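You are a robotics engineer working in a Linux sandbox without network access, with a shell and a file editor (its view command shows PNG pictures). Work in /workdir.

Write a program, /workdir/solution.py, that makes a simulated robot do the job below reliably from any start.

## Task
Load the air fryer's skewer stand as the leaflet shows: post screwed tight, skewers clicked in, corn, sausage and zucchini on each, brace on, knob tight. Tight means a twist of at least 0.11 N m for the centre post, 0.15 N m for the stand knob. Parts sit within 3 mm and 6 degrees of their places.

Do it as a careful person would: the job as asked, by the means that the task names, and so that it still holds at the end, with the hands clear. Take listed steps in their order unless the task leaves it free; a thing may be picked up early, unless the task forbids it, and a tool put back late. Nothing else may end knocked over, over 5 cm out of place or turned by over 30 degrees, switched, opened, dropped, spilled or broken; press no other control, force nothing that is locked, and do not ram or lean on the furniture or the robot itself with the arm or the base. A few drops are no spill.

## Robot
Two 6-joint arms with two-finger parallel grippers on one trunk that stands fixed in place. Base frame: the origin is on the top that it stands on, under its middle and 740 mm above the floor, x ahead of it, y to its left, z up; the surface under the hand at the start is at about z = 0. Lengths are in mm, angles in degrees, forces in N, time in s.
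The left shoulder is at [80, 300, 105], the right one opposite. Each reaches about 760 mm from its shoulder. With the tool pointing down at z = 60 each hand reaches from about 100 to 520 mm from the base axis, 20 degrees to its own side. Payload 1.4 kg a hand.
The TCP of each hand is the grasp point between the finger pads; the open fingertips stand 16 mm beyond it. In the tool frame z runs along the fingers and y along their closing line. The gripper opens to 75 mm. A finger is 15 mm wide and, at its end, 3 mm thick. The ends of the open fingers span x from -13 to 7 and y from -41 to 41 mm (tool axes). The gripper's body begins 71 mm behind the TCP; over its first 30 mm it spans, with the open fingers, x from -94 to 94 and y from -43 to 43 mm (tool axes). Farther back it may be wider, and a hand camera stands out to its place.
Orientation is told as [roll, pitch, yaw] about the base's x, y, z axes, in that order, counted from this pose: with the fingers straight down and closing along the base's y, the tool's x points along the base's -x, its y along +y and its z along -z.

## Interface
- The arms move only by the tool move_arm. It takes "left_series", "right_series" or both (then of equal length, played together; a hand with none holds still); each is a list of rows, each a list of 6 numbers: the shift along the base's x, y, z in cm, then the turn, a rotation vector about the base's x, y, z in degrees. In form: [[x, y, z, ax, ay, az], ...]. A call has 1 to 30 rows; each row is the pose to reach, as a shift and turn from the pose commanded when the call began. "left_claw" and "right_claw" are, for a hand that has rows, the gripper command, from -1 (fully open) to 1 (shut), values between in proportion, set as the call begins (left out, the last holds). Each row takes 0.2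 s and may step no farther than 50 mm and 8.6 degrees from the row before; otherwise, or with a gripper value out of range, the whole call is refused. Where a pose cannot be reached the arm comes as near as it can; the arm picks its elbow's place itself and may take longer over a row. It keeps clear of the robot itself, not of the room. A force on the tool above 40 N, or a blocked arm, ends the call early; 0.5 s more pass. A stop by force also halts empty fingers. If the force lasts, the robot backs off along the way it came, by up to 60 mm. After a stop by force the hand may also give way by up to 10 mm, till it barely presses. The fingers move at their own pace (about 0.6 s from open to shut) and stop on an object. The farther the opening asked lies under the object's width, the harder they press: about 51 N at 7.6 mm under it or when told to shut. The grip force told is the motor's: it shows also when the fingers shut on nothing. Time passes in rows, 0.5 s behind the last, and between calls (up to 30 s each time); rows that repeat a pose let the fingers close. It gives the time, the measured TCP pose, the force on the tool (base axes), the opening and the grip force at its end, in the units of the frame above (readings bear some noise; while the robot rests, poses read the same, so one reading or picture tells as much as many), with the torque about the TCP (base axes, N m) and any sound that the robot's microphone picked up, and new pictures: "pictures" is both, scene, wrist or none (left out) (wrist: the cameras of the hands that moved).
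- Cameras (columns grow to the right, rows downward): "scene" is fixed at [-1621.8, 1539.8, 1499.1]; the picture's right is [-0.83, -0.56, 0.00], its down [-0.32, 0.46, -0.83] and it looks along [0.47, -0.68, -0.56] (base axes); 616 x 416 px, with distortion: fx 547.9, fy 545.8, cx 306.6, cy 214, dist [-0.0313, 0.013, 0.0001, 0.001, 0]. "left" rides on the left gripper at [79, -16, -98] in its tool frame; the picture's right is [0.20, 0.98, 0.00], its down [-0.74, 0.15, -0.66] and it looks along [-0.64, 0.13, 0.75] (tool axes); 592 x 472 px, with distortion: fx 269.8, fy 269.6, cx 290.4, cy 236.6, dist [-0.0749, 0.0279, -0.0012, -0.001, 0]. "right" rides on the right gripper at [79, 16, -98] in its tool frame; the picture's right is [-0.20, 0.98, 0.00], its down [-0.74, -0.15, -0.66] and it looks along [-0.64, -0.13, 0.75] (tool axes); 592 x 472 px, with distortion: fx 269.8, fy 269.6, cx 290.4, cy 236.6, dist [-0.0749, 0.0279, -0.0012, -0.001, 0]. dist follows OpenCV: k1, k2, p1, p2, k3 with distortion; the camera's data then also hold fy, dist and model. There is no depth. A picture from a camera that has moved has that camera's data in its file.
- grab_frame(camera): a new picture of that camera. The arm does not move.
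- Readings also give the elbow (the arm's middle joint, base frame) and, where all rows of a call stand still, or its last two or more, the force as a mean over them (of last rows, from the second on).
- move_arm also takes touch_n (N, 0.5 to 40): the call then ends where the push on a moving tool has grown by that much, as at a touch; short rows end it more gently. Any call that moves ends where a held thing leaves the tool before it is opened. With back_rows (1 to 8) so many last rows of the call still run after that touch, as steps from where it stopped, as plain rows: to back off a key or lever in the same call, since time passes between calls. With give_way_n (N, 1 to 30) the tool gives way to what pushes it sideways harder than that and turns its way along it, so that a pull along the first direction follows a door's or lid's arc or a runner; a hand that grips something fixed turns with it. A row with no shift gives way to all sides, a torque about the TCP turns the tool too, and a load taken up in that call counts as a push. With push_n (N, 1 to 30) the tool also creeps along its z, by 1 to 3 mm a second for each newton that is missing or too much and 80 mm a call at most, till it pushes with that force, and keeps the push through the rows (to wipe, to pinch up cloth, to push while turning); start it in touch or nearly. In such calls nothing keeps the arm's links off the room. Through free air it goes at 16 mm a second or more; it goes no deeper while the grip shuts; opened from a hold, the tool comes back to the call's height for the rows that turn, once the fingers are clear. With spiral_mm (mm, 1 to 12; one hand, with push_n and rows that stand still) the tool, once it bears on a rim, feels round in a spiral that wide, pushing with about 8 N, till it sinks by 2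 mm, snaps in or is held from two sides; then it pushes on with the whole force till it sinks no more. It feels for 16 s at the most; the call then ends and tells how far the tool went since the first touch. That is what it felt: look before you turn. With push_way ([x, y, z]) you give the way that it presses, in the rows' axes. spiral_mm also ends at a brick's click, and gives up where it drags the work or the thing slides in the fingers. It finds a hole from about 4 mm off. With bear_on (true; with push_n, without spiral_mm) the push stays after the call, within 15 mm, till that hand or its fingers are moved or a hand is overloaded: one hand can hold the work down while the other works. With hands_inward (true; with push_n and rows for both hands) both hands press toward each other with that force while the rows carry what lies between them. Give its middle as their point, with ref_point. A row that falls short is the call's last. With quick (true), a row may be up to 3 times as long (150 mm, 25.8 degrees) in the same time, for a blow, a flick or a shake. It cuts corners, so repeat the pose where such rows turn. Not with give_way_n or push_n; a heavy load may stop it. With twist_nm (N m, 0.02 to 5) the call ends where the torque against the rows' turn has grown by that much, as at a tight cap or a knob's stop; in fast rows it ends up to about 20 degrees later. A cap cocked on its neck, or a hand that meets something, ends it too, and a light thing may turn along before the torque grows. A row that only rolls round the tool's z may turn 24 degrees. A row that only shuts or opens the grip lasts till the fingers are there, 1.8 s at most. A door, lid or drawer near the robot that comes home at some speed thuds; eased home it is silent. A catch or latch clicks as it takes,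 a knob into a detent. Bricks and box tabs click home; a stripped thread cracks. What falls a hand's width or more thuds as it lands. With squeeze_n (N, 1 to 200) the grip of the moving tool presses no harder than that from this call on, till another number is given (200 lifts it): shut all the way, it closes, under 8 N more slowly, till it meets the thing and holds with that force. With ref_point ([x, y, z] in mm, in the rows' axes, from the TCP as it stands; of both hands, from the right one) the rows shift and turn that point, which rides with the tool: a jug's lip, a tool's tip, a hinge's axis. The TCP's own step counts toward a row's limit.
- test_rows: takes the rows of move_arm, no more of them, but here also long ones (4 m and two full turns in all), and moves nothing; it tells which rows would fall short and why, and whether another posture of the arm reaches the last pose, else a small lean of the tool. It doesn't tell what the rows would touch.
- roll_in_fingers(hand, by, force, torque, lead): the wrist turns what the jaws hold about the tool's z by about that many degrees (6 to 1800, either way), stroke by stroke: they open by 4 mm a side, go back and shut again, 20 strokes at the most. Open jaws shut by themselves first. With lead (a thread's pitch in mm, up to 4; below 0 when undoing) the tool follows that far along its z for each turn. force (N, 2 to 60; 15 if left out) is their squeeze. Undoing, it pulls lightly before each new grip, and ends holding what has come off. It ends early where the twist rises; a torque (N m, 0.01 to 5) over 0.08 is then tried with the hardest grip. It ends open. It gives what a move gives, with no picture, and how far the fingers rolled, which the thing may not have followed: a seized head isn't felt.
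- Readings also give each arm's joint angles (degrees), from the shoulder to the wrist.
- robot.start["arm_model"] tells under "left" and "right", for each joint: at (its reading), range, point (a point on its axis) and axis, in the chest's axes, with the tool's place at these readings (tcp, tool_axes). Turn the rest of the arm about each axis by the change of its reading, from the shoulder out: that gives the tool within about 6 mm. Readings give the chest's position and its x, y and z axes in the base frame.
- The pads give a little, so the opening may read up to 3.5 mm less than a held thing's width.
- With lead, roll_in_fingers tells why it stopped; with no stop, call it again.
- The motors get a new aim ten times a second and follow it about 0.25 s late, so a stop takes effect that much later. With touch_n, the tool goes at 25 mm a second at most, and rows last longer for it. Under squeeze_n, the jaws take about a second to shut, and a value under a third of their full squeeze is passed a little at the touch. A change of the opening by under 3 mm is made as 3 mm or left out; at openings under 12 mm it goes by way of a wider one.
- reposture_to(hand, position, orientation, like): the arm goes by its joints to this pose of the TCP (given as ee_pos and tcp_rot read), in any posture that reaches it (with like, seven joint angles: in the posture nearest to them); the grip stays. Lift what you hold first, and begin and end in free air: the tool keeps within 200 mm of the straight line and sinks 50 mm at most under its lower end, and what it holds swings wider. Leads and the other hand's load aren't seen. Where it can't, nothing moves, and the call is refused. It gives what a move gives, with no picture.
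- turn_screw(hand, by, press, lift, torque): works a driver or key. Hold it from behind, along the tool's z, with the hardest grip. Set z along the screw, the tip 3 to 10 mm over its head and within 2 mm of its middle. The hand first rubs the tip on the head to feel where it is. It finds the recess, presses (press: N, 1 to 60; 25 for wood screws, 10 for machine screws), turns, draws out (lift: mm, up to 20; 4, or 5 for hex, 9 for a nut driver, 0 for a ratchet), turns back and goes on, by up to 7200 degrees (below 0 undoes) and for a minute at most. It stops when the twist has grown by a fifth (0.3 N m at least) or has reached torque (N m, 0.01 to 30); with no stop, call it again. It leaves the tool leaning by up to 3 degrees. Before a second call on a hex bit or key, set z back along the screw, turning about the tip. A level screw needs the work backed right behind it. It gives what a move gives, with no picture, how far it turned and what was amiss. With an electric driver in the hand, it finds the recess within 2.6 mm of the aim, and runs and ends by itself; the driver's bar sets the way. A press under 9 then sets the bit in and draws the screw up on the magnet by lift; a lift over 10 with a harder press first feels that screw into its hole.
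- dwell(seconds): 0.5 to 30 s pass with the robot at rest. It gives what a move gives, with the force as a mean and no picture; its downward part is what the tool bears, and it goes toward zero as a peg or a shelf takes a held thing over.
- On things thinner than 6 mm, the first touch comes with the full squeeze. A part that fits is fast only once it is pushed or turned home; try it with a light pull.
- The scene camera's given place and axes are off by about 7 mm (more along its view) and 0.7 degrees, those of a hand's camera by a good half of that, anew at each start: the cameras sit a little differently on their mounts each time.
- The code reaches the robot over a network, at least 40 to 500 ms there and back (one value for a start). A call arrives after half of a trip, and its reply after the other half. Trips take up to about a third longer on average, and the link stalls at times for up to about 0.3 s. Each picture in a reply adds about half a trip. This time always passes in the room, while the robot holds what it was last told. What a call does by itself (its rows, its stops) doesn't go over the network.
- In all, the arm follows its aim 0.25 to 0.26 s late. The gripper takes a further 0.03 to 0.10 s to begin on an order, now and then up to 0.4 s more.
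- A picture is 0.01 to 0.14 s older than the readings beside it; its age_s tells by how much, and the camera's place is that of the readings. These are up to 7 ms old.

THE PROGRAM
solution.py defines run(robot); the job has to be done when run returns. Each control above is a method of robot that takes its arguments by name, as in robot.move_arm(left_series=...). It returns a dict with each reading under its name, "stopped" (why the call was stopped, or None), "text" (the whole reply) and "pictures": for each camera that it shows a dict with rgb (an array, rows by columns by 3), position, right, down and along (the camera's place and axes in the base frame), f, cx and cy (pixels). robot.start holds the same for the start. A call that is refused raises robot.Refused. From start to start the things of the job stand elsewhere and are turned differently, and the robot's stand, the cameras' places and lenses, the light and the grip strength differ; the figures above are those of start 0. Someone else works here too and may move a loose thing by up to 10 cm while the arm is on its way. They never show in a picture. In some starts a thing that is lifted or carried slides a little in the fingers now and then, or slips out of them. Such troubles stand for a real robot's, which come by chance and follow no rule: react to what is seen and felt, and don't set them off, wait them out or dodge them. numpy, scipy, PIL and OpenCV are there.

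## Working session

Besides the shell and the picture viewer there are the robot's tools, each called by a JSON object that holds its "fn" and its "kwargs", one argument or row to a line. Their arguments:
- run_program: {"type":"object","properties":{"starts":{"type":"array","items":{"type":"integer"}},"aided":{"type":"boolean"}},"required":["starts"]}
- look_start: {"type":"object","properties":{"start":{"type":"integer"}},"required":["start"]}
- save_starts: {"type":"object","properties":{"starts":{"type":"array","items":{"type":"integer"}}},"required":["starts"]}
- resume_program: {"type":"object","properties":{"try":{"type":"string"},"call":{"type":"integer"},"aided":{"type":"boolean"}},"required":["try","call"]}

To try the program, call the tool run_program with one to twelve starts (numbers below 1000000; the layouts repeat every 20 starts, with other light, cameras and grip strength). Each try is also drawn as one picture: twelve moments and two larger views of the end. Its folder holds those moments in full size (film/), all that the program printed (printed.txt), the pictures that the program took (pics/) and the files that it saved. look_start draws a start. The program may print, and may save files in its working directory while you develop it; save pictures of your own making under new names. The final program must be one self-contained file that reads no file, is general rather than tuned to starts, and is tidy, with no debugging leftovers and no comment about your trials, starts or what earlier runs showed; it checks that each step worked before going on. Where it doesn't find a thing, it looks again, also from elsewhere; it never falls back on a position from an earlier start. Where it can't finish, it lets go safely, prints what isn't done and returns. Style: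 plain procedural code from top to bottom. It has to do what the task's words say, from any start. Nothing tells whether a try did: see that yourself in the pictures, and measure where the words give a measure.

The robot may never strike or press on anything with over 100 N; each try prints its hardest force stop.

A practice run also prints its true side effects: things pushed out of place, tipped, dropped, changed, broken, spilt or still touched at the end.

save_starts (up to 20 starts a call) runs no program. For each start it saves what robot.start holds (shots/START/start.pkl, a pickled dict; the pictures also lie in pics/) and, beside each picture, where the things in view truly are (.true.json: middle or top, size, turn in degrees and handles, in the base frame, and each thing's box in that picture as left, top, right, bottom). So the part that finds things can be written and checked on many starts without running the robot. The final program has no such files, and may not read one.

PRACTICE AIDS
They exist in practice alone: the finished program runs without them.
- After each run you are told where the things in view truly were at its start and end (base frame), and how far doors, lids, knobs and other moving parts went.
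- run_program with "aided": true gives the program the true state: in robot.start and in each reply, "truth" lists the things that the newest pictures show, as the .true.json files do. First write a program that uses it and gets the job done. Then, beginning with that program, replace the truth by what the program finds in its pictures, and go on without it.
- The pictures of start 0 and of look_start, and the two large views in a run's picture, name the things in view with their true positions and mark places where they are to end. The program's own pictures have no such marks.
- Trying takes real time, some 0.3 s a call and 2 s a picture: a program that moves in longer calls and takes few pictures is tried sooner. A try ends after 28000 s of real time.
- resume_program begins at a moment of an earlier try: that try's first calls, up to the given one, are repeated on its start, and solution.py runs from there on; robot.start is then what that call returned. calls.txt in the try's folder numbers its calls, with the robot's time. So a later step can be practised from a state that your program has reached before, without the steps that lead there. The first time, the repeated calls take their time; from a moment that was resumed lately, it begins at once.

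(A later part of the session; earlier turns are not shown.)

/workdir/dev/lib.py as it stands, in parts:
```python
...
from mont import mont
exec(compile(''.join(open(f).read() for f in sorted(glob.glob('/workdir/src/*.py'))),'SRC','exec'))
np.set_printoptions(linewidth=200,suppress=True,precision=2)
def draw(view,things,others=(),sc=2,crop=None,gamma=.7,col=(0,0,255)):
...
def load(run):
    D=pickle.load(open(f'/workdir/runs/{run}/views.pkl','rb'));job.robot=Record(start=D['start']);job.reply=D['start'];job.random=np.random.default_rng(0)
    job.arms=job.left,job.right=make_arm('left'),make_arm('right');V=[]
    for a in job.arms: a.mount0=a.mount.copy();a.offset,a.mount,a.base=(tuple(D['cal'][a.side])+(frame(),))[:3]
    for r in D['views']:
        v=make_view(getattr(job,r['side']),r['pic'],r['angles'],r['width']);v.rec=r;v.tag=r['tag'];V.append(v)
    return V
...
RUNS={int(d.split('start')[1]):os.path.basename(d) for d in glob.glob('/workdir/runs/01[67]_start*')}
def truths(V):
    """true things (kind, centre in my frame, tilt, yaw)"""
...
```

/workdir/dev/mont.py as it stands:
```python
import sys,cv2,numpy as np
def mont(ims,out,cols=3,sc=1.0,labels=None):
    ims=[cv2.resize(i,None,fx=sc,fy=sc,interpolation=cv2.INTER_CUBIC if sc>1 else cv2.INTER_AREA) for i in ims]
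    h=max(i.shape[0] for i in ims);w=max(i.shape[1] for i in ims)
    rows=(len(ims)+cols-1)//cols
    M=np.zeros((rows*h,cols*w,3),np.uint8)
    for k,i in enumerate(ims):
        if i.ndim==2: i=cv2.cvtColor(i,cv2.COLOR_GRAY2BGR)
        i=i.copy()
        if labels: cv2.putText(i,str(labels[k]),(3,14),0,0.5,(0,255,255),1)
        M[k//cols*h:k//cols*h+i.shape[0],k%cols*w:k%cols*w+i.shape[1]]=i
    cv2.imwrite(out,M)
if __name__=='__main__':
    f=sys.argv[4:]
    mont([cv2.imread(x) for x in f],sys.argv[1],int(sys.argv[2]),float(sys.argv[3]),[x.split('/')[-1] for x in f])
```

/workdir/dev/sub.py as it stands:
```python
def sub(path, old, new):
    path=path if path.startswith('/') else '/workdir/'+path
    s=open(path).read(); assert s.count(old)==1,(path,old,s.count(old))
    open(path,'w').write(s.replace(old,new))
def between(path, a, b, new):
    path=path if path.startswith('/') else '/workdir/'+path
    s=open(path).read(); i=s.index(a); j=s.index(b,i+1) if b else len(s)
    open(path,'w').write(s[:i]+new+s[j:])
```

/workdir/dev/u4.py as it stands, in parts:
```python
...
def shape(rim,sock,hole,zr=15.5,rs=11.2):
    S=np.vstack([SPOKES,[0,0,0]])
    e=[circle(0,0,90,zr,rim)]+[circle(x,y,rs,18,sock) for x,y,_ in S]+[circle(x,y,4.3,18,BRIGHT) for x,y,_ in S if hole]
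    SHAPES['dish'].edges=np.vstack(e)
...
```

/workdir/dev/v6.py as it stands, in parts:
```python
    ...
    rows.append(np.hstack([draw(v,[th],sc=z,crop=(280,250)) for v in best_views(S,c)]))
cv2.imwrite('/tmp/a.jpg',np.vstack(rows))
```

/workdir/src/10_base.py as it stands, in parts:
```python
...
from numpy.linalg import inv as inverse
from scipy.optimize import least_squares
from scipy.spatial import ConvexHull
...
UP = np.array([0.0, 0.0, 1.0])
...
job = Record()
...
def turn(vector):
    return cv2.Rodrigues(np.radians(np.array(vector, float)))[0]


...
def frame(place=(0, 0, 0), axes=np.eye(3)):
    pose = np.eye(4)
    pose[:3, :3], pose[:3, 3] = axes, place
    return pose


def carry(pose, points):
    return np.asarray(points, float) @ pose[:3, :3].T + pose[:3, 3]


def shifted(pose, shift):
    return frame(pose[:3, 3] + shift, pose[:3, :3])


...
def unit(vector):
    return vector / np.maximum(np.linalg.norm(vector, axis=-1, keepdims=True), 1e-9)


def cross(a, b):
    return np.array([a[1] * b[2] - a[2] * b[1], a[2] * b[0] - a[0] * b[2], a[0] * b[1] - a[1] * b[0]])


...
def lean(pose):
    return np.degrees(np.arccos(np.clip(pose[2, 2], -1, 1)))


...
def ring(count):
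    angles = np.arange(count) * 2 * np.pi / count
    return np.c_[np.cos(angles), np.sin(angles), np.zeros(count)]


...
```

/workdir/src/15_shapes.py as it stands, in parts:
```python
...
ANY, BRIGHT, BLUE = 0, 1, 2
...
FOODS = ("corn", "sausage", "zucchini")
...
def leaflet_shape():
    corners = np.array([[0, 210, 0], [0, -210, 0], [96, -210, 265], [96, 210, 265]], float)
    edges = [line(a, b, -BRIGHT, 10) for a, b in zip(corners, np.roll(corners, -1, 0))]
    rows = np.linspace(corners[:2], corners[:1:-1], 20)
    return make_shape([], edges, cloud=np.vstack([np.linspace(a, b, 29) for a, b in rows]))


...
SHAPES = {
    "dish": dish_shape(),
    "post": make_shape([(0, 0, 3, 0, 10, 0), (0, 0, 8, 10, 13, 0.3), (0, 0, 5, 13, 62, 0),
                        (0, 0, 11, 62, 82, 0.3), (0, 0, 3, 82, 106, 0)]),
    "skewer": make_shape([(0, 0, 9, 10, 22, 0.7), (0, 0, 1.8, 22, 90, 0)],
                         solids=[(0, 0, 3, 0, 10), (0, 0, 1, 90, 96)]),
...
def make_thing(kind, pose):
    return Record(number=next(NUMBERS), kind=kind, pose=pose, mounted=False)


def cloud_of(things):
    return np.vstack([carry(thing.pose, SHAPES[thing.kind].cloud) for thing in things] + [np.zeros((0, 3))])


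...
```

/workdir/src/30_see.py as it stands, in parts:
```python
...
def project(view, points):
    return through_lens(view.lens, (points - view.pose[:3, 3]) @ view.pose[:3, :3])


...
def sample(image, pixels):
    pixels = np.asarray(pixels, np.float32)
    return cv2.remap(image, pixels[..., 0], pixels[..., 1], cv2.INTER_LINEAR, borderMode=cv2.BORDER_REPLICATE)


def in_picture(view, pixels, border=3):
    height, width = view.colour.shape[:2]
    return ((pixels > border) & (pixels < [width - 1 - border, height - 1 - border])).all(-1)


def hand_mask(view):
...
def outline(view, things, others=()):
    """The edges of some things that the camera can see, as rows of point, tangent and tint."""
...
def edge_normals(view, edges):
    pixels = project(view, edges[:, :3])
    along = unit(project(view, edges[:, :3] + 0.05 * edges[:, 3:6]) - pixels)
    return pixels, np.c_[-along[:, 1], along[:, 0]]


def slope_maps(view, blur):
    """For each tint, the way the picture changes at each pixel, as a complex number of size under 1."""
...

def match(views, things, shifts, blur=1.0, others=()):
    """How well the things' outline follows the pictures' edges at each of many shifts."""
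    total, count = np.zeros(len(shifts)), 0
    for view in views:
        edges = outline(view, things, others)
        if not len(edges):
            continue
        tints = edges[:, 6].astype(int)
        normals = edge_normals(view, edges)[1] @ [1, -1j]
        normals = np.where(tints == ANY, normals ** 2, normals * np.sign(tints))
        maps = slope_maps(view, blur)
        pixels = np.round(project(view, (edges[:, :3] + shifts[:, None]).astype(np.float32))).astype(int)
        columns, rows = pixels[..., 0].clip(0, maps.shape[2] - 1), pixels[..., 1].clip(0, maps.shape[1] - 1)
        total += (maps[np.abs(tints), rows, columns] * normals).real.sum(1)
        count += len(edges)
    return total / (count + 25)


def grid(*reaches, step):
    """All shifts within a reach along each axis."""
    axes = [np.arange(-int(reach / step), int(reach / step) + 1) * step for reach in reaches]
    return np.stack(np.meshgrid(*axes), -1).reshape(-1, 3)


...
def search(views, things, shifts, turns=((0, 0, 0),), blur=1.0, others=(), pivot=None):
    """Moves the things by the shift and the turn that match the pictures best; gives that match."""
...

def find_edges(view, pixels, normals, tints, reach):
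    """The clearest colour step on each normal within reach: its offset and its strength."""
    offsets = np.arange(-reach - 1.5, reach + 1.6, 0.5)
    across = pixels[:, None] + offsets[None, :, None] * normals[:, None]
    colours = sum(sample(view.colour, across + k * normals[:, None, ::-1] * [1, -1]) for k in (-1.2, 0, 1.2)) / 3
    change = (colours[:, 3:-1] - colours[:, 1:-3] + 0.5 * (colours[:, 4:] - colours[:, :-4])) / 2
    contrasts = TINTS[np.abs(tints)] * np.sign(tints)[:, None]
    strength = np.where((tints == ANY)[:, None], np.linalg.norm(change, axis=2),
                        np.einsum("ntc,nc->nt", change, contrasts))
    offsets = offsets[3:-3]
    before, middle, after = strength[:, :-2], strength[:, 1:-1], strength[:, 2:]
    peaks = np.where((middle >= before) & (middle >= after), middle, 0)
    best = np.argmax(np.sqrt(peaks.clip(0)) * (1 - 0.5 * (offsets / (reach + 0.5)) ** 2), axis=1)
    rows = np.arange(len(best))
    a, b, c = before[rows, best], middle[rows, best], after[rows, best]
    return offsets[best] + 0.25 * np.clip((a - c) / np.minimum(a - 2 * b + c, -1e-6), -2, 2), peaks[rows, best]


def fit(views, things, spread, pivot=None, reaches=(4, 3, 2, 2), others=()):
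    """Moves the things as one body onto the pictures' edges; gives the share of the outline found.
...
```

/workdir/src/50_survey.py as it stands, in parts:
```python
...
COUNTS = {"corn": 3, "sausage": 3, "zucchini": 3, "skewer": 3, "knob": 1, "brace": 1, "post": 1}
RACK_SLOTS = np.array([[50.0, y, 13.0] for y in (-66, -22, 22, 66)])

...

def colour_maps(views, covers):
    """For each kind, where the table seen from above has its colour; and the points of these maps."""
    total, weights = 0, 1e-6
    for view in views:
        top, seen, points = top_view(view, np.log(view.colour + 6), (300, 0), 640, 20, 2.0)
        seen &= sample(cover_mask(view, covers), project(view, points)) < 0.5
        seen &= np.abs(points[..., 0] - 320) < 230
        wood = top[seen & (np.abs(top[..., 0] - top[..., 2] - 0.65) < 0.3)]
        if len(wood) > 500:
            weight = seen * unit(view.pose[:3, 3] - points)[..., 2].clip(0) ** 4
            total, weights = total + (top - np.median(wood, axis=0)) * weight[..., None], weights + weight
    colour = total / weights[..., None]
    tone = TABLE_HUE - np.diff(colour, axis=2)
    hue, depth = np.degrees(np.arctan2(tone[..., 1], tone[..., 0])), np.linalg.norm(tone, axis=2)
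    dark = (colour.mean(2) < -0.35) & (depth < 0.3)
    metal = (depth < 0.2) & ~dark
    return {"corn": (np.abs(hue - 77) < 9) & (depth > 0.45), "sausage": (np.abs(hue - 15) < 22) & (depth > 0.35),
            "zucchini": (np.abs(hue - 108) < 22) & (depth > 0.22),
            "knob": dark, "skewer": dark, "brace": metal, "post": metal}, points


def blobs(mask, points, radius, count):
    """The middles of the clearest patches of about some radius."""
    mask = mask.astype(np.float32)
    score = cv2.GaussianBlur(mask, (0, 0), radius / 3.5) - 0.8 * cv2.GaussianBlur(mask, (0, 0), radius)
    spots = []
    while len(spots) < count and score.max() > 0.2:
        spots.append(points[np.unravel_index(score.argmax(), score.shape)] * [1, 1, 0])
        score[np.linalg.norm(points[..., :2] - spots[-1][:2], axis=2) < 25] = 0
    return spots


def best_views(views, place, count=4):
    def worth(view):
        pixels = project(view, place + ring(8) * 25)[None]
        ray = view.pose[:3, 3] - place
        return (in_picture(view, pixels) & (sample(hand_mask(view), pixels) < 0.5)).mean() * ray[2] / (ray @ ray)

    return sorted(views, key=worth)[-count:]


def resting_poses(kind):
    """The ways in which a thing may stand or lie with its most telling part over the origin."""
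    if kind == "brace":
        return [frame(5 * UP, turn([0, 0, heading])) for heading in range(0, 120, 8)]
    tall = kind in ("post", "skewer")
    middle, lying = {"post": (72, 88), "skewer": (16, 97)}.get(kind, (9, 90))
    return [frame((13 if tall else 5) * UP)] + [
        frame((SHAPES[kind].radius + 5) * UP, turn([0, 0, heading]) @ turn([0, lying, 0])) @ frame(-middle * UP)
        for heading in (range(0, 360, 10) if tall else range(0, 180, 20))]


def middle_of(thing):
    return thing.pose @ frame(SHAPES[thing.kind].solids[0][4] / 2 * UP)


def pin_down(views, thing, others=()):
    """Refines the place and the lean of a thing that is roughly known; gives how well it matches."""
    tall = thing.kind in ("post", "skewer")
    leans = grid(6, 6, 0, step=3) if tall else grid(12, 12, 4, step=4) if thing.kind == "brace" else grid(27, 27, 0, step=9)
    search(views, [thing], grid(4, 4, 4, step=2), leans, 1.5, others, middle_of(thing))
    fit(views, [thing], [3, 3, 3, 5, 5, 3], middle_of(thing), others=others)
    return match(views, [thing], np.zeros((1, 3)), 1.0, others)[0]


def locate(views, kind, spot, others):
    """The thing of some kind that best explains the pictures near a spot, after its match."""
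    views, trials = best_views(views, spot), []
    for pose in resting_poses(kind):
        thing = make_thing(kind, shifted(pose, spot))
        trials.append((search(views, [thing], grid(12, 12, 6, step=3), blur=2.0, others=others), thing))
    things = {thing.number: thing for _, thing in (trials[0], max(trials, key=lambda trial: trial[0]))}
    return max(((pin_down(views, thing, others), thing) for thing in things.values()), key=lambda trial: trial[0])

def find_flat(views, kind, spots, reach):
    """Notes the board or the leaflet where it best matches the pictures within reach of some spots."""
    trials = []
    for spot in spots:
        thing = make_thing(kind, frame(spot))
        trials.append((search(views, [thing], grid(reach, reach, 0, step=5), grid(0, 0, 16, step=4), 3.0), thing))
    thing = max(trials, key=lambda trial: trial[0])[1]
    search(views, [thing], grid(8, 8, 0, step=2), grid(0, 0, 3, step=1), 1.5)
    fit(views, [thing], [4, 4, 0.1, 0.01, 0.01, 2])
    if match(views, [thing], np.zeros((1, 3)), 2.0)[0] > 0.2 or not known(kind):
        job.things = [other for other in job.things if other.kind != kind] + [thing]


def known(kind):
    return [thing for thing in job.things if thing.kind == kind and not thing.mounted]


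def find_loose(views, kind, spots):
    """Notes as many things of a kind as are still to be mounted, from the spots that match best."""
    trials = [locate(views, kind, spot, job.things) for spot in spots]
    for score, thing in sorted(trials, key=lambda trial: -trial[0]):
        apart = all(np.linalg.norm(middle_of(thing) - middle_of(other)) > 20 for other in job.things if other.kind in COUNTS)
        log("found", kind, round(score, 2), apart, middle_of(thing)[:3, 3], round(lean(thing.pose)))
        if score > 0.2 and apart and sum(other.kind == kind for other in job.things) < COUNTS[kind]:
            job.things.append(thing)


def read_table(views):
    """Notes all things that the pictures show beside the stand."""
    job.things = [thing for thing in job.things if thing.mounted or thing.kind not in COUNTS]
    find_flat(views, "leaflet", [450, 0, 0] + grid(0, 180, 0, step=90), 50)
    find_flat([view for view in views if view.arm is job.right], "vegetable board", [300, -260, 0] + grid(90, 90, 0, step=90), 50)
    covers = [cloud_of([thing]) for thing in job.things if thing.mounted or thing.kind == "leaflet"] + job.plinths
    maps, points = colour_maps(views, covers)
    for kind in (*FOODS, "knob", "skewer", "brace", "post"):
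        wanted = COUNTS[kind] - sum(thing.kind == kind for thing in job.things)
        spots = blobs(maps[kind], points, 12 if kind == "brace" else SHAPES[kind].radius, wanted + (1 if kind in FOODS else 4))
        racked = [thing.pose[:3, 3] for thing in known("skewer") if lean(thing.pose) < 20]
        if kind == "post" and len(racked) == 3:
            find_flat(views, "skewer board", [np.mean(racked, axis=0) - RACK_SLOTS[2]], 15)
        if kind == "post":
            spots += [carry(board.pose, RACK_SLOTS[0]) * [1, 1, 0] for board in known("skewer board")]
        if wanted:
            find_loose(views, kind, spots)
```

```bash
cd /workdir && cp -r src /tmp/src_before_ctx && python3 - <<'E'
import sys; sys.path.insert(0,'dev')
from sub import *
between('src/30_see.py','def match(','def grid(','''def tally(view, things, shifts, blur, others):
    """How many points of the things' outline lie on a picture's edges at each of many shifts, and of how many."""
    edges = outline(view, things, others)
    if not len(edges):
        return np.zeros(len(shifts)), 0
    tints = edges[:, 6].astype(int)
    normals = edge_normals(view, edges)[1] @ [1, -1j]
    normals = np.where(tints == ANY, normals ** 2, normals * np.sign(tints))
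    maps = slope_maps(view, blur)
    pixels = np.round(project(view, (edges[:, :3] + shifts[:, None]).astype(np.float32))).astype(int)
    columns, rows = pixels[..., 0].clip(0, maps.shape[2] - 1), pixels[..., 1].clip(0, maps.shape[1] - 1)
    return (maps[np.abs(tints), rows, columns] * normals).real.sum(1), len(edges)


def match(views, things, shifts, blur=1.0, others=()):
    """How well the things' outline follows the pictures' edges at each of many shifts."""
    totals, counts = zip(*[tally(view, things, shifts, blur, others) for view in views])
    return sum(totals) / (sum(counts) + 25)


''')
sub('src/30_see.py','def find_edges(','''def slide(views, thing, reach, step, others):
    """Shifts a thing over the table to its best match, allowing each picture to be a little off; gives that match."""
    shifts, slips = grid(reach, reach, 0, step=step), grid(4, 4, 0, step=step)
    total, count = 0, 25
    for view in views:
        scores, edges = tally(view, [thing], shifts, 0.5 + step / 2, others)
        scores, strain = [values.reshape(int(np.sqrt(len(values))), -1) for values in (scores, (slips ** 2).sum(1))]
        total, count = total + grey_dilation(scores, structure=-0.006 * edges * strain), count + edges
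    thing.pose = shifted(thing.pose, shifts[total.argmax()])
    return total.max() / count


def find_edges(''')
sub('src/10_base.py','from scipy.optimize','from scipy.ndimage import grey_dilation\nfrom scipy.optimize')
between('src/50_survey.py','def best_views(','def find_flat(','''def best_views(views, place, count=4):
    def worth(view):
        pixels = project(view, place + ring(8) * 25)[None]
        ray = view.pose[:3, 3] - place
        seen = (in_picture(view, pixels) & (sample(hand_mask(view), pixels) < 0.5)).mean()
        return seen * ray[2] / (ray @ ray) * (unit(ray) @ view.pose[:3, 2] < -0.5)

    views = sorted(views, key=worth)[-count:]
    return [view for view in views if worth(view) >= 0.3 * worth(views[-1])]


def off_board(place):
    """How far a place lies outside the nearest board's rounded edge, and which way is out."""
    ways = [np.array([900.0, 0, 0])]
    for board in known("vegetable board") + known("skewer board"):
        local = carry(inverse(board.pose), place)
        excess = (np.abs(local) - SHAPES[board.kind].slabs[0][1] + BOARD_CORNER).clip(1e-3)
        ways.append(board.pose[:3, :3] @ (np.sign(local) * excess * [1, 1, 0]))
    way = min(ways, key=np.linalg.norm)
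    return np.linalg.norm(way) - BOARD_CORNER, unit(way)


def resting_poses(kind, spot):
    """The ways in which a thing may stand, hang over a board's edge or lie with its middle at a spot.

    Each comes with the least and the greatest distance off the board at which it is possible.
    """
    radius, middle = SHAPES[kind].radius, MIDDLES[kind]
    distance, outward = off_board(spot)
    ground = BOARD_TOP * (distance < 0)

    def placed(height, axes):
        return frame([*spot[:2], height], axes) @ frame(-middle * UP)

    if kind == "brace":
        return [(placed(ground + middle, turn(heading * UP)), -np.inf, np.inf) for heading in range(0, 120, 6)]
    if kind in ("post", "skewer"):
        poses = [(placed(RACK_SLOTS[0, 2] + middle, np.eye(3)), -np.inf, np.inf)]
    else:
        poses = [(placed(BOARD_TOP + middle, np.eye(3)), -np.inf, 0), (placed(middle, np.eye(3)), radius, np.inf)]
        for tilt in range(12, 40, 4):
            sine, cosine = np.sin(np.radians(tilt)), np.cos(np.radians(tilt))
            overhang = (BOARD_TOP / sine - radius) * cosine + middle * sine
            if BOARD_TOP / sine < 2.2 * radius:
                poses.append((placed(radius * sine + middle * cosine, turn(tilt * cross(UP, outward))), overhang, overhang))
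    headings = range(0, 180, 20) if kind in FOODS else range(0, 360, 20 if kind == "knob" else 10)
    lying = turn([0, {"post": 88, "skewer": 95}.get(kind, 90), 0])
    poses += [(placed(ground + radius, turn(heading * UP) @ lying), -np.inf, np.inf) for heading in headings]
    return [(pose, least, most) for pose, least, most in poses if least - 10 < distance < most + 10]


def middle_of(thing):
    return thing.pose @ frame(MIDDLES[thing.kind] * UP)


def locate(views, kind, spot, reach, others):
    """The thing of some kind that best explains the pictures within reach of a spot, after its match."""
    views, best = best_views(views, spot), None
    others = [other for other in others if np.linalg.norm(other.pose[:3, 3] - spot) < 150]
    for reach, step in ((reach, 3), (5, 1)):
        trials = []
        for pose, least, most in resting_poses(kind, spot):
            if best is None or np.trace(pose[:3, :3].T @ best.pose[:3, :3]) > 2.4:
                thing = make_thing(kind, pose)
                score = slide(views, thing, reach, step, others)
                distance = off_board(middle_of(thing)[:3, 3])[0]
                trials.append((score - 0.005 * max(0, least - distance - 1, distance - most - 1) ** 1.5, thing))
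        score, best = max(trials, key=lambda trial: trial[0], default=(0, best))
        spot = middle_of(best)[:3, 3]
    if kind == "brace" or lean(best.pose) > 60:
        search(views, [best], grid(4, 4, 8, step=2), grid(12, 12, 0, step=4), 1.5, others, middle_of(best))
        fit(views, [best], [3, 3, 3, 4, 4, 3], middle_of(best), others=others)
        score = max(score, slide(views, best, 4, 1, others))
    return score, best


''')
sub('src/50_survey.py','RACK_SLOTS =','''MIDDLES = {"corn": 9, "sausage": 9, "zucchini": 9, "skewer": 16, "knob": 9, "brace": 6, "post": 72}
BOARD_TOP, BOARD_CORNER = 10.0, 12.0
RACK_SLOTS =''')
sub('src/50_survey.py','locate(views, kind, spot, job.things)','locate(views, kind, spot, 60 if kind == "brace" else 12, job.things)')
sub('src/50_survey.py','''    for kind in (*FOODS, "knob", "skewer", "brace", "post"):''','''    for kind in (*FOODS, "skewer", "post", "knob", "brace"):''')
E
cat > dev/v4.py <<'E'
exec(open('/workdir/dev/lib.py').read())
LOG=[]
def log(*a): LOG.append(a)
verbose='-v' in sys.argv
for s in [int(a) for a in sys.argv[1:] if a!='-v']:
    V=load(RUNS[s]);T=truths(V);S=[v for v in V if v.tag=='scan'];t0=time.time();LOG.clear()
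    job.plinths = [grid(40, 100, 0, step=20) + arm.points[0] * [1, 1, 0] for arm in job.arms]
    read_table(S);out=[];errs=[]
    for t in T:
        if t.kind not in COUNTS: continue
        c=t.centre-(turn([0,0,t.yaw])@[13,0,0] if t.kind=='brace' else 0)
        C=[(np.linalg.norm((carry(o.pose,[0,0,SHAPES[o.kind].height/2])-c)[:2]),o) for o in known(t.kind)]
        if not C or min(C,key=lambda x:x[0])[0]>24: out.append(f'MISS {t.kind} {t.centre.round()}');continue
        d,o=min(C,key=lambda x:x[0]);dz=(carry(o.pose,[0,0,SHAPES[o.kind].height/2])-c)[2];errs.append([d,dz])
        if abs(lean(o.pose)-t.tilt)>4 or abs(dz)>4: out.append(f'{t.kind} lean {lean(o.pose):.0f}/{t.tilt} dz {dz:.0f}')
    acc=[a for a in LOG if any(np.allclose(a[4],middle_of(o)[:3,3]) for o in known(a[1]))];rej=[a for a in LOG if not any(a is b for b in acc) and a[3]]
    print(s,round(time.time()-t0),'n',len(acc),'min',[(a[1],float(a[2])) for a in sorted(acc,key=lambda a:a[2])[:2]],'rej',[(a[1],float(a[2])) for a in sorted(rej,key=lambda a:-a[2])[:2]],np.abs(errs).max(0).round(1),out,flush=True)
    if verbose:
        for a in LOG: print('  ',*a)
E
export OMP_NUM_THREADS=1; (python3 dev/v4.py 2 3 4 5 6 7 8 9 10 > /tmp/o1 2>&1 &  python3 dev/v4.py 11 12 13 14 15 16 17 18 19 > /tmp/o2 2>&1; wait); cat /tmp/o1 /tmp/o2
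```

```text
2 28 n 16 min [('post', 0.37), ('knob', 0.45)] rej [('skewer', 0.4), ('skewer', 0.38)] [3.6 0.9] []
3 31 n 15 min [('post', 0.44), ('skewer', 0.46)] rej [('skewer', 0.44), ('skewer', 0.43)] [4.5 0.1] []
4 27 n 17 min [('post', 0.32), ('skewer', 0.48)] rej [('skewer', 0.47), ('knob', 0.42)] [ 5.8 10. ] ['MISS post [371. 154.  66.]', 'MISS skewer [374. 242.  61.]', 'knob lean 0/0 dz -10']
5 19 n 14 min [('post', 0.39), ('sausage', 0.5)] rej [('skewer', 0.42), ('skewer', 0.35)] [7.1 0.7] ['MISS brace [251. 419.  18.]']
6 29 n 17 min [('post', 0.37), ('skewer', 0.45)] rej [('skewer', 0.26), ('skewer', 0.26)] [9.7 2.9] []
7 31 n 18 min [('post', 0.42), ('sausage', 0.55)] rej [('knob', 0.4), ('skewer', 0.37)] [3.5 0.3] []
8 28 n 16 min [('post', 0.38), ('skewer', 0.52)] rej [('brace', 0.35), ('skewer', 0.34)] [4.7 1.8] []
9 27 n 16 min [('post', 0.36), ('skewer', 0.48)] rej [('skewer', 0.36), ('skewer', 0.34)] [8.  0.7] []
10 22 n 14 min [('skewer', 0.39), ('skewer', 0.4)] rej [('skewer', 0.39), ('skewer', 0.36)] [6.2 1.5] ['MISS corn [ 209. -134.   19.]']
11 30 n 16 min [('post', 0.44), ('skewer', 0.5)] rej [('skewer', 0.46), ('skewer', 0.35)] [5.9 0.3] []
12 25 n 16 min [('post', 0.33), ('skewer', 0.44)] rej [('skewer', 0.43), ('brace', 0.43)] [ 5.5 10. ] ['corn lean 0/14 dz -5', 'brace lean 4/0 dz -0', 'MISS post [372. 208.  66.]', 'MISS skewer [372. 252.  61.]', 'knob lean 0/0 dz -10']
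13 27 n 15 min [('post', 0.36), ('sausage', 0.42)] rej [('skewer', 0.4), ('skewer', 0.35)] [7.2 0.7] ['sausage lean 20/25 dz -1']
14 28 n 15 min [('post', 0.42), ('skewer', 0.46)] rej [('skewer', 0.41), ('post', 0.33)] [6.8 3.6] ['brace lean 6/0 dz -4', 'MISS post [378. 152.  66.]']
15 26 n 15 min [('post', 0.43), ('skewer', 0.51)] rej [('skewer', 0.39), ('skewer', 0.38)] [18.6  2. ] []
16 26 n 16 min [('post', 0.34), ('skewer', 0.48)] rej [('skewer', 0.41), ('skewer', 0.34)] [2.9 0.7] []
17 23 n 15 min [('post', 0.4), ('skewer', 0.47)] rej [('skewer', 0.36), ('skewer', 0.28)] [7.2 1.3] []
18 23 n 15 min [('post', 0.44), ('skewer', 0.48)] rej [('skewer', 0.41), ('knob', 0.41)] [ 4.9 10. ] ['MISS skewer [334. 341.  61.]', 'knob lean 0/0 dz -10']
19 26 n 15 min [('post', 0.42), ('skewer', 0.5)] rej [('skewer', 0.43), ('skewer', 0.41)] [10.4  2.5] ['corn lean 16/20 dz -1']
```

```bash
cd /workdir && cat > dev/v7.py <<'E'
exec(open('/workdir/dev/lib.py').read())
rows=[]
def log(*a): pass
_loc=locate;TR=[]
def locate(views,kind,spot,reach,others):
    r=_loc(views,kind,spot,reach,others);TR.append((kind,*r));return r
KINDS=sys.argv[1].split(',')
for s in map(int,sys.argv[2:]):
    V=load(RUNS[s]);T=truths(V);S=[v for v in V if v.tag=='scan'];TR.clear()
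    job.plinths = [grid(40, 100, 0, step=20) + arm.points[0] * [1, 1, 0] for arm in job.arms]
    read_table(S);ims=[]
    for kind,sc,t in sorted([t for t in TR if t[0] in KINDS],key=lambda t:-t[1])[:7]:
        v=best_views(S,middle_of(t)[:3,3])[-1];im=draw(v,[t],sc=3,crop=(220,260)).copy();cv2.putText(im,f'{s} {kind} {sc:.2f} {lean(t.pose):.0f}',(2,14),0,.5,(0,255,255),1);ims.append(im)
    rows.append(np.hstack(ims+[0*ims[0]]*(7-len(ims))))
cv2.imwrite('/tmp/a.jpg',np.vstack(rows))
E
python3 dev/v7.py skewer 4 12 18 10
```

```text
(no output)
```

View /tmp/a.jpg

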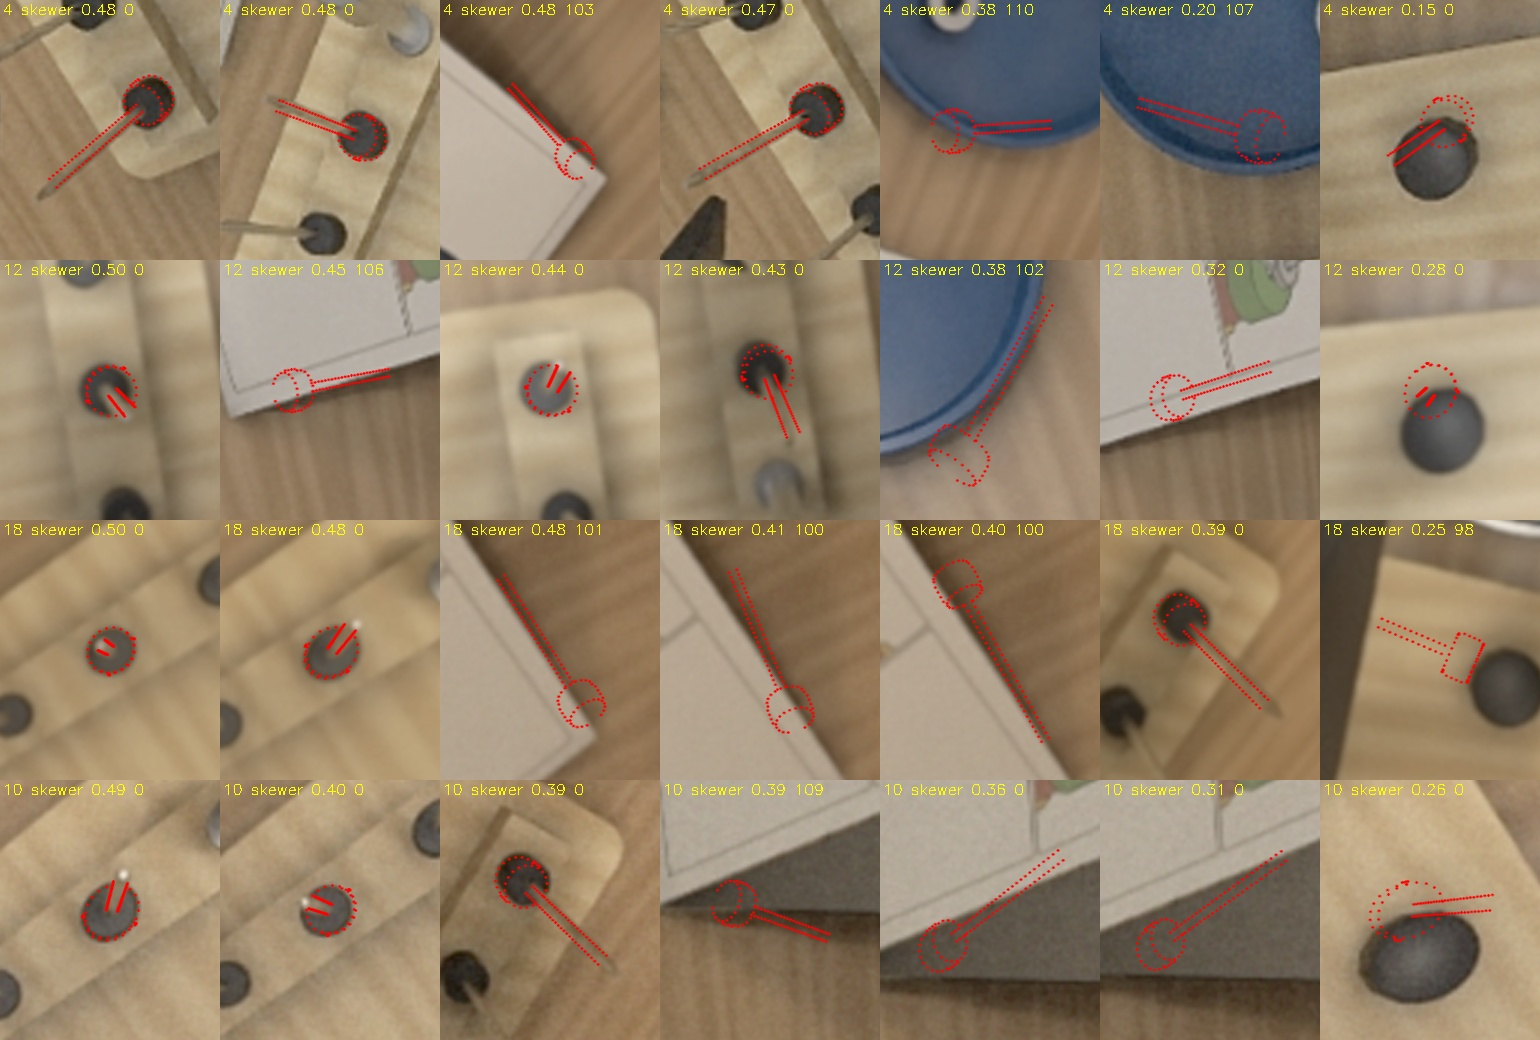

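```bash
cd /workdir && python3 - <<'E'
import sys; sys.path.insert(0,'dev')
from sub import *
sub('src/15_shapes.py','''    rows = np.linspace(corners[:2], corners[:1:-1], 20)
''','''    rows = [*np.linspace(corners[:2], corners[:1:-1], 20), corners[:2] + [192, 0, 0]]
''')
sub('src/50_survey.py','''        score = max(score, slide(views, best, 4, 1, others))
    return score, best''','''        score = max(score, slide(views, best, 4, 1, others))
    return score, best''')
sub('src/50_survey.py','''                trials.append((score - 0.005 * max(0, least - distance - 1, distance - most - 1) ** 1.5, thing))''','''                misplaced = max(0, least - distance - 1, distance - most - 1)
                trials.append((score - 0.005 * misplaced ** 1.5 - 0.06 * (lean(pose) > 60), thing))''')
sub('src/50_survey.py','''        score = max(score, slide(views, best, 4, 1, others))
''','''        score = slide(views, best, 4, 1, others) - 0.06 * (lean(best.pose) > 60)
''')
between('src/50_survey.py','def find_loose(','def read_table(','''def find_loose(views, kind, spots, mask, points):
    """Notes as many things of a kind as are still to be mounted, from the spots that match best in shape and colour."""
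    trials = []
    for spot in spots:
        score, thing = locate(views, kind, spot, 60 if kind == "brace" else 12, job.things)
        inside = np.linalg.norm(points[..., :2] - middle_of(thing)[:2, 3], axis=2) < min(SHAPES[kind].radius, 13)
        trials.append((score * np.clip(0.5 + mask[inside].mean(), 0, 1), thing, score))
    for score, thing, raw in sorted(trials, key=lambda trial: -trial[0]):
        apart = all(np.linalg.norm(middle_of(thing) - middle_of(other)) > 20 for other in job.things if other.kind in COUNTS)
        log("found", kind, round(score, 2), apart, middle_of(thing)[:3, 3], round(lean(thing.pose)), round(raw, 2))
        if score > 0.2 and apart and sum(other.kind == kind for other in job.things) < COUNTS[kind]:
            job.things.append(thing)


''')
sub('src/50_survey.py','find_loose(views, kind, spots)\n','find_loose(views, kind, spots, maps[kind], points)\n')
sub('dev/v4.py',"[(a[1],float(a[2])) for a in sorted(acc,key=lambda a:a[2])[:2]]","[(a[1],float(a[2]),float(a[6])) for a in sorted(acc,key=lambda a:a[2])[:3]]")
E
export OMP_NUM_THREADS=1; (python3 dev/v4.py 2 3 4 5 6 7 8 9 10 > /tmp/o1 2>&1 &  python3 dev/v4.py 11 12 13 14 15 16 17 18 19 > /tmp/o2 2>&1; wait); cat /tmp/o1 /tmp/o2
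```

```text
2 25 n 16 min [('post', 0.37, 0.37), ('knob', 0.45, 0.45), ('skewer', 0.52, 0.52)] rej [('skewer', 0.28), ('skewer', 0.28)] [3.6 0.9] []
3 25 n 16 min [('post', 0.44, 0.44), ('corn', 0.45, 0.76), ('skewer', 0.46, 0.46)] rej [('skewer', 0.3), ('skewer', 0.23)] [4.5 0.1] []
4 21 n 18 min [('post', 0.35, 0.35), ('corn', 0.42, 0.76), ('skewer', 0.47, 0.47)] rej [('skewer', 0.27), ('post', 0.26)] [5.8 0.5] []
SRC:1106: RuntimeWarning: Mean of empty slice.
numpy/_core/_methods.py:144: RuntimeWarning: invalid value encountered in scalar divide
  ret = ret.dtype.type(ret / rcount)
5 17 n 14 min [('post', 0.39, 0.39), ('sausage', 0.5, 0.5), ('skewer', 0.5, 0.5)] rej [('skewer', 0.36), ('skewer', 0.25)] [7.1 0.7] ['MISS brace [251. 419.  18.]']
6 24 n 17 min [('post', 0.37, 0.37), ('skewer', 0.45, 0.45), ('sausage', 0.48, 0.48)] rej [('post', 0.2), ('post', 0.18)] [9.7 2.9] []
7 26 n 18 min [('post', 0.42, 0.42), ('sausage', 0.55, 0.55), ('skewer', 0.55, 0.55)] rej [('skewer', 0.29), ('skewer', 0.23)] [3.5 0.3] []
8 24 n 16 min [('post', 0.38, 0.38), ('skewer', 0.52, 0.52), ('skewer', 0.54, 0.54)] rej [('skewer', 0.23), ('post', 0.2)] [4.7 1.8] []
9 26 n 16 min [('post', 0.36, 0.36), ('skewer', 0.48, 0.48), ('skewer', 0.5, 0.5)] rej [('skewer', 0.28), ('skewer', 0.15)] [8.  0.7] []
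10 22 n 14 min [('skewer', 0.39, 0.39), ('skewer', 0.4, 0.4), ('post', 0.45, 0.45)] rej [('post', 0.3), ('skewer', 0.24)] [6.2 1.5] ['MISS corn [ 209. -134.   19.]']
11 26 n 16 min [('post', 0.44, 0.44), ('skewer', 0.5, 0.5), ('skewer', 0.51, 0.51)] rej [('skewer', 0.33), ('post', 0.21)] [5.9 0.3] []
12 23 n 17 min [('post', 0.38, 0.38), ('skewer', 0.43, 0.43), ('skewer', 0.44, 0.44)] rej [('skewer', 0.33), ('skewer', 0.32)] [5.5 5. ] ['corn lean 0/14 dz -5']
13 24 n 16 min [('post', 0.35, 0.36), ('sausage', 0.42, 0.42), ('skewer', 0.45, 0.45)] rej [('post', 0.2), ('skewer', 0.18)] [7.2 0.7] ['sausage lean 20/25 dz -1']
14 27 n 16 min [('post', 0.36, 0.36), ('skewer', 0.46, 0.46), ('skewer', 0.5, 0.5)] rej [('post', 0.33), ('post', 0.19)] [6.8 1.5] ['MISS post [378. 152.  66.]']
15 26 n 15 min [('post', 0.43, 0.43), ('skewer', 0.51, 0.51), ('corn', 0.54, 0.7)] rej [('skewer', 0.32), ('skewer', 0.19)] [18.6  3.2] []
16 25 n 16 min [('post', 0.34, 0.34), ('skewer', 0.48, 0.48), ('corn', 0.49, 0.78)] rej [('skewer', 0.35), ('post', 0.26)] [2.9 0.7] []
SRC:1106: RuntimeWarning: Mean of empty slice.
numpy/_core/_methods.py:144: RuntimeWarning: invalid value encountered in scalar divide
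  ret = ret.dtype.type(ret / rcount)
17 21 n 15 min [('post', 0.4, 0.4), ('skewer', 0.47, 0.47), ('skewer', 0.49, 0.49)] rej [('skewer', 0.22), ('post', 0.19)] [7.2 1.3] []
18 22 n 15 min [('skewer', 0.39, 0.39), ('post', 0.44, 0.44), ('skewer', 0.48, 0.48)] rej [('post', 0.38), ('skewer', 0.23)] [4.9 0.6] []
19 25 n 15 min [('post', 0.42, 0.42), ('skewer', 0.5, 0.5), ('skewer', 0.53, 0.53)] rej [('post', 0.19), ('knob', 0.18)] [10.4  2.5] ['corn lean 16/20 dz -1']
```

```bash
cd /workdir && cat > dev/v8.py <<'E'
exec(open('/workdir/dev/lib.py').read())
def log(*a): pass
rows=[]
import inspect
src=''.join(open(f).read() for f in sorted(glob.glob('/workdir/src/*.py')));i=src.index('def colour_maps');j=src.index('def blobs')
exec(src[i:j].replace('    tone = ','    job.col=colour\n    tone = '))
for s in map(int,sys.argv[1:]):
    V=load(RUNS[s]);T=truths(V);S=[v for v in V if v.tag=='scan']
    job.plinths = [grid(40, 100, 0, step=20) + arm.points[0] * [1, 1, 0] for arm in job.arms]
    find_flat(S, "leaflet", [450, 0, 0] + grid(0, 180, 0, step=90), 50)
    maps,pts=colour_maps(S,[cloud_of(known('leaflet'))]+job.plinths)
    im=(np.exp(job.col)*[150,115,85]).clip(0,255).astype('uint8')[...,::-1]
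    m=np.zeros_like(im)
    for k,c in dict(corn=(0,255,255),sausage=(0,0,255),zucchini=(0,255,0),knob=(255,0,0),brace=(255,255,255)).items(): m[maps[k]]=c
    rows.append(np.hstack([a[:,205:440].transpose(1,0,2)[::-1,::-1] for a in (im,m)]))
cv2.imwrite('/tmp/b.jpg',cv2.resize(np.vstack(rows),None,fx=1.25,fy=1.25))
E
python3 dev/v8.py 5 10 4 & python3 dev/v7.py post 14 18 10; wait
```

```text
(no output)
```

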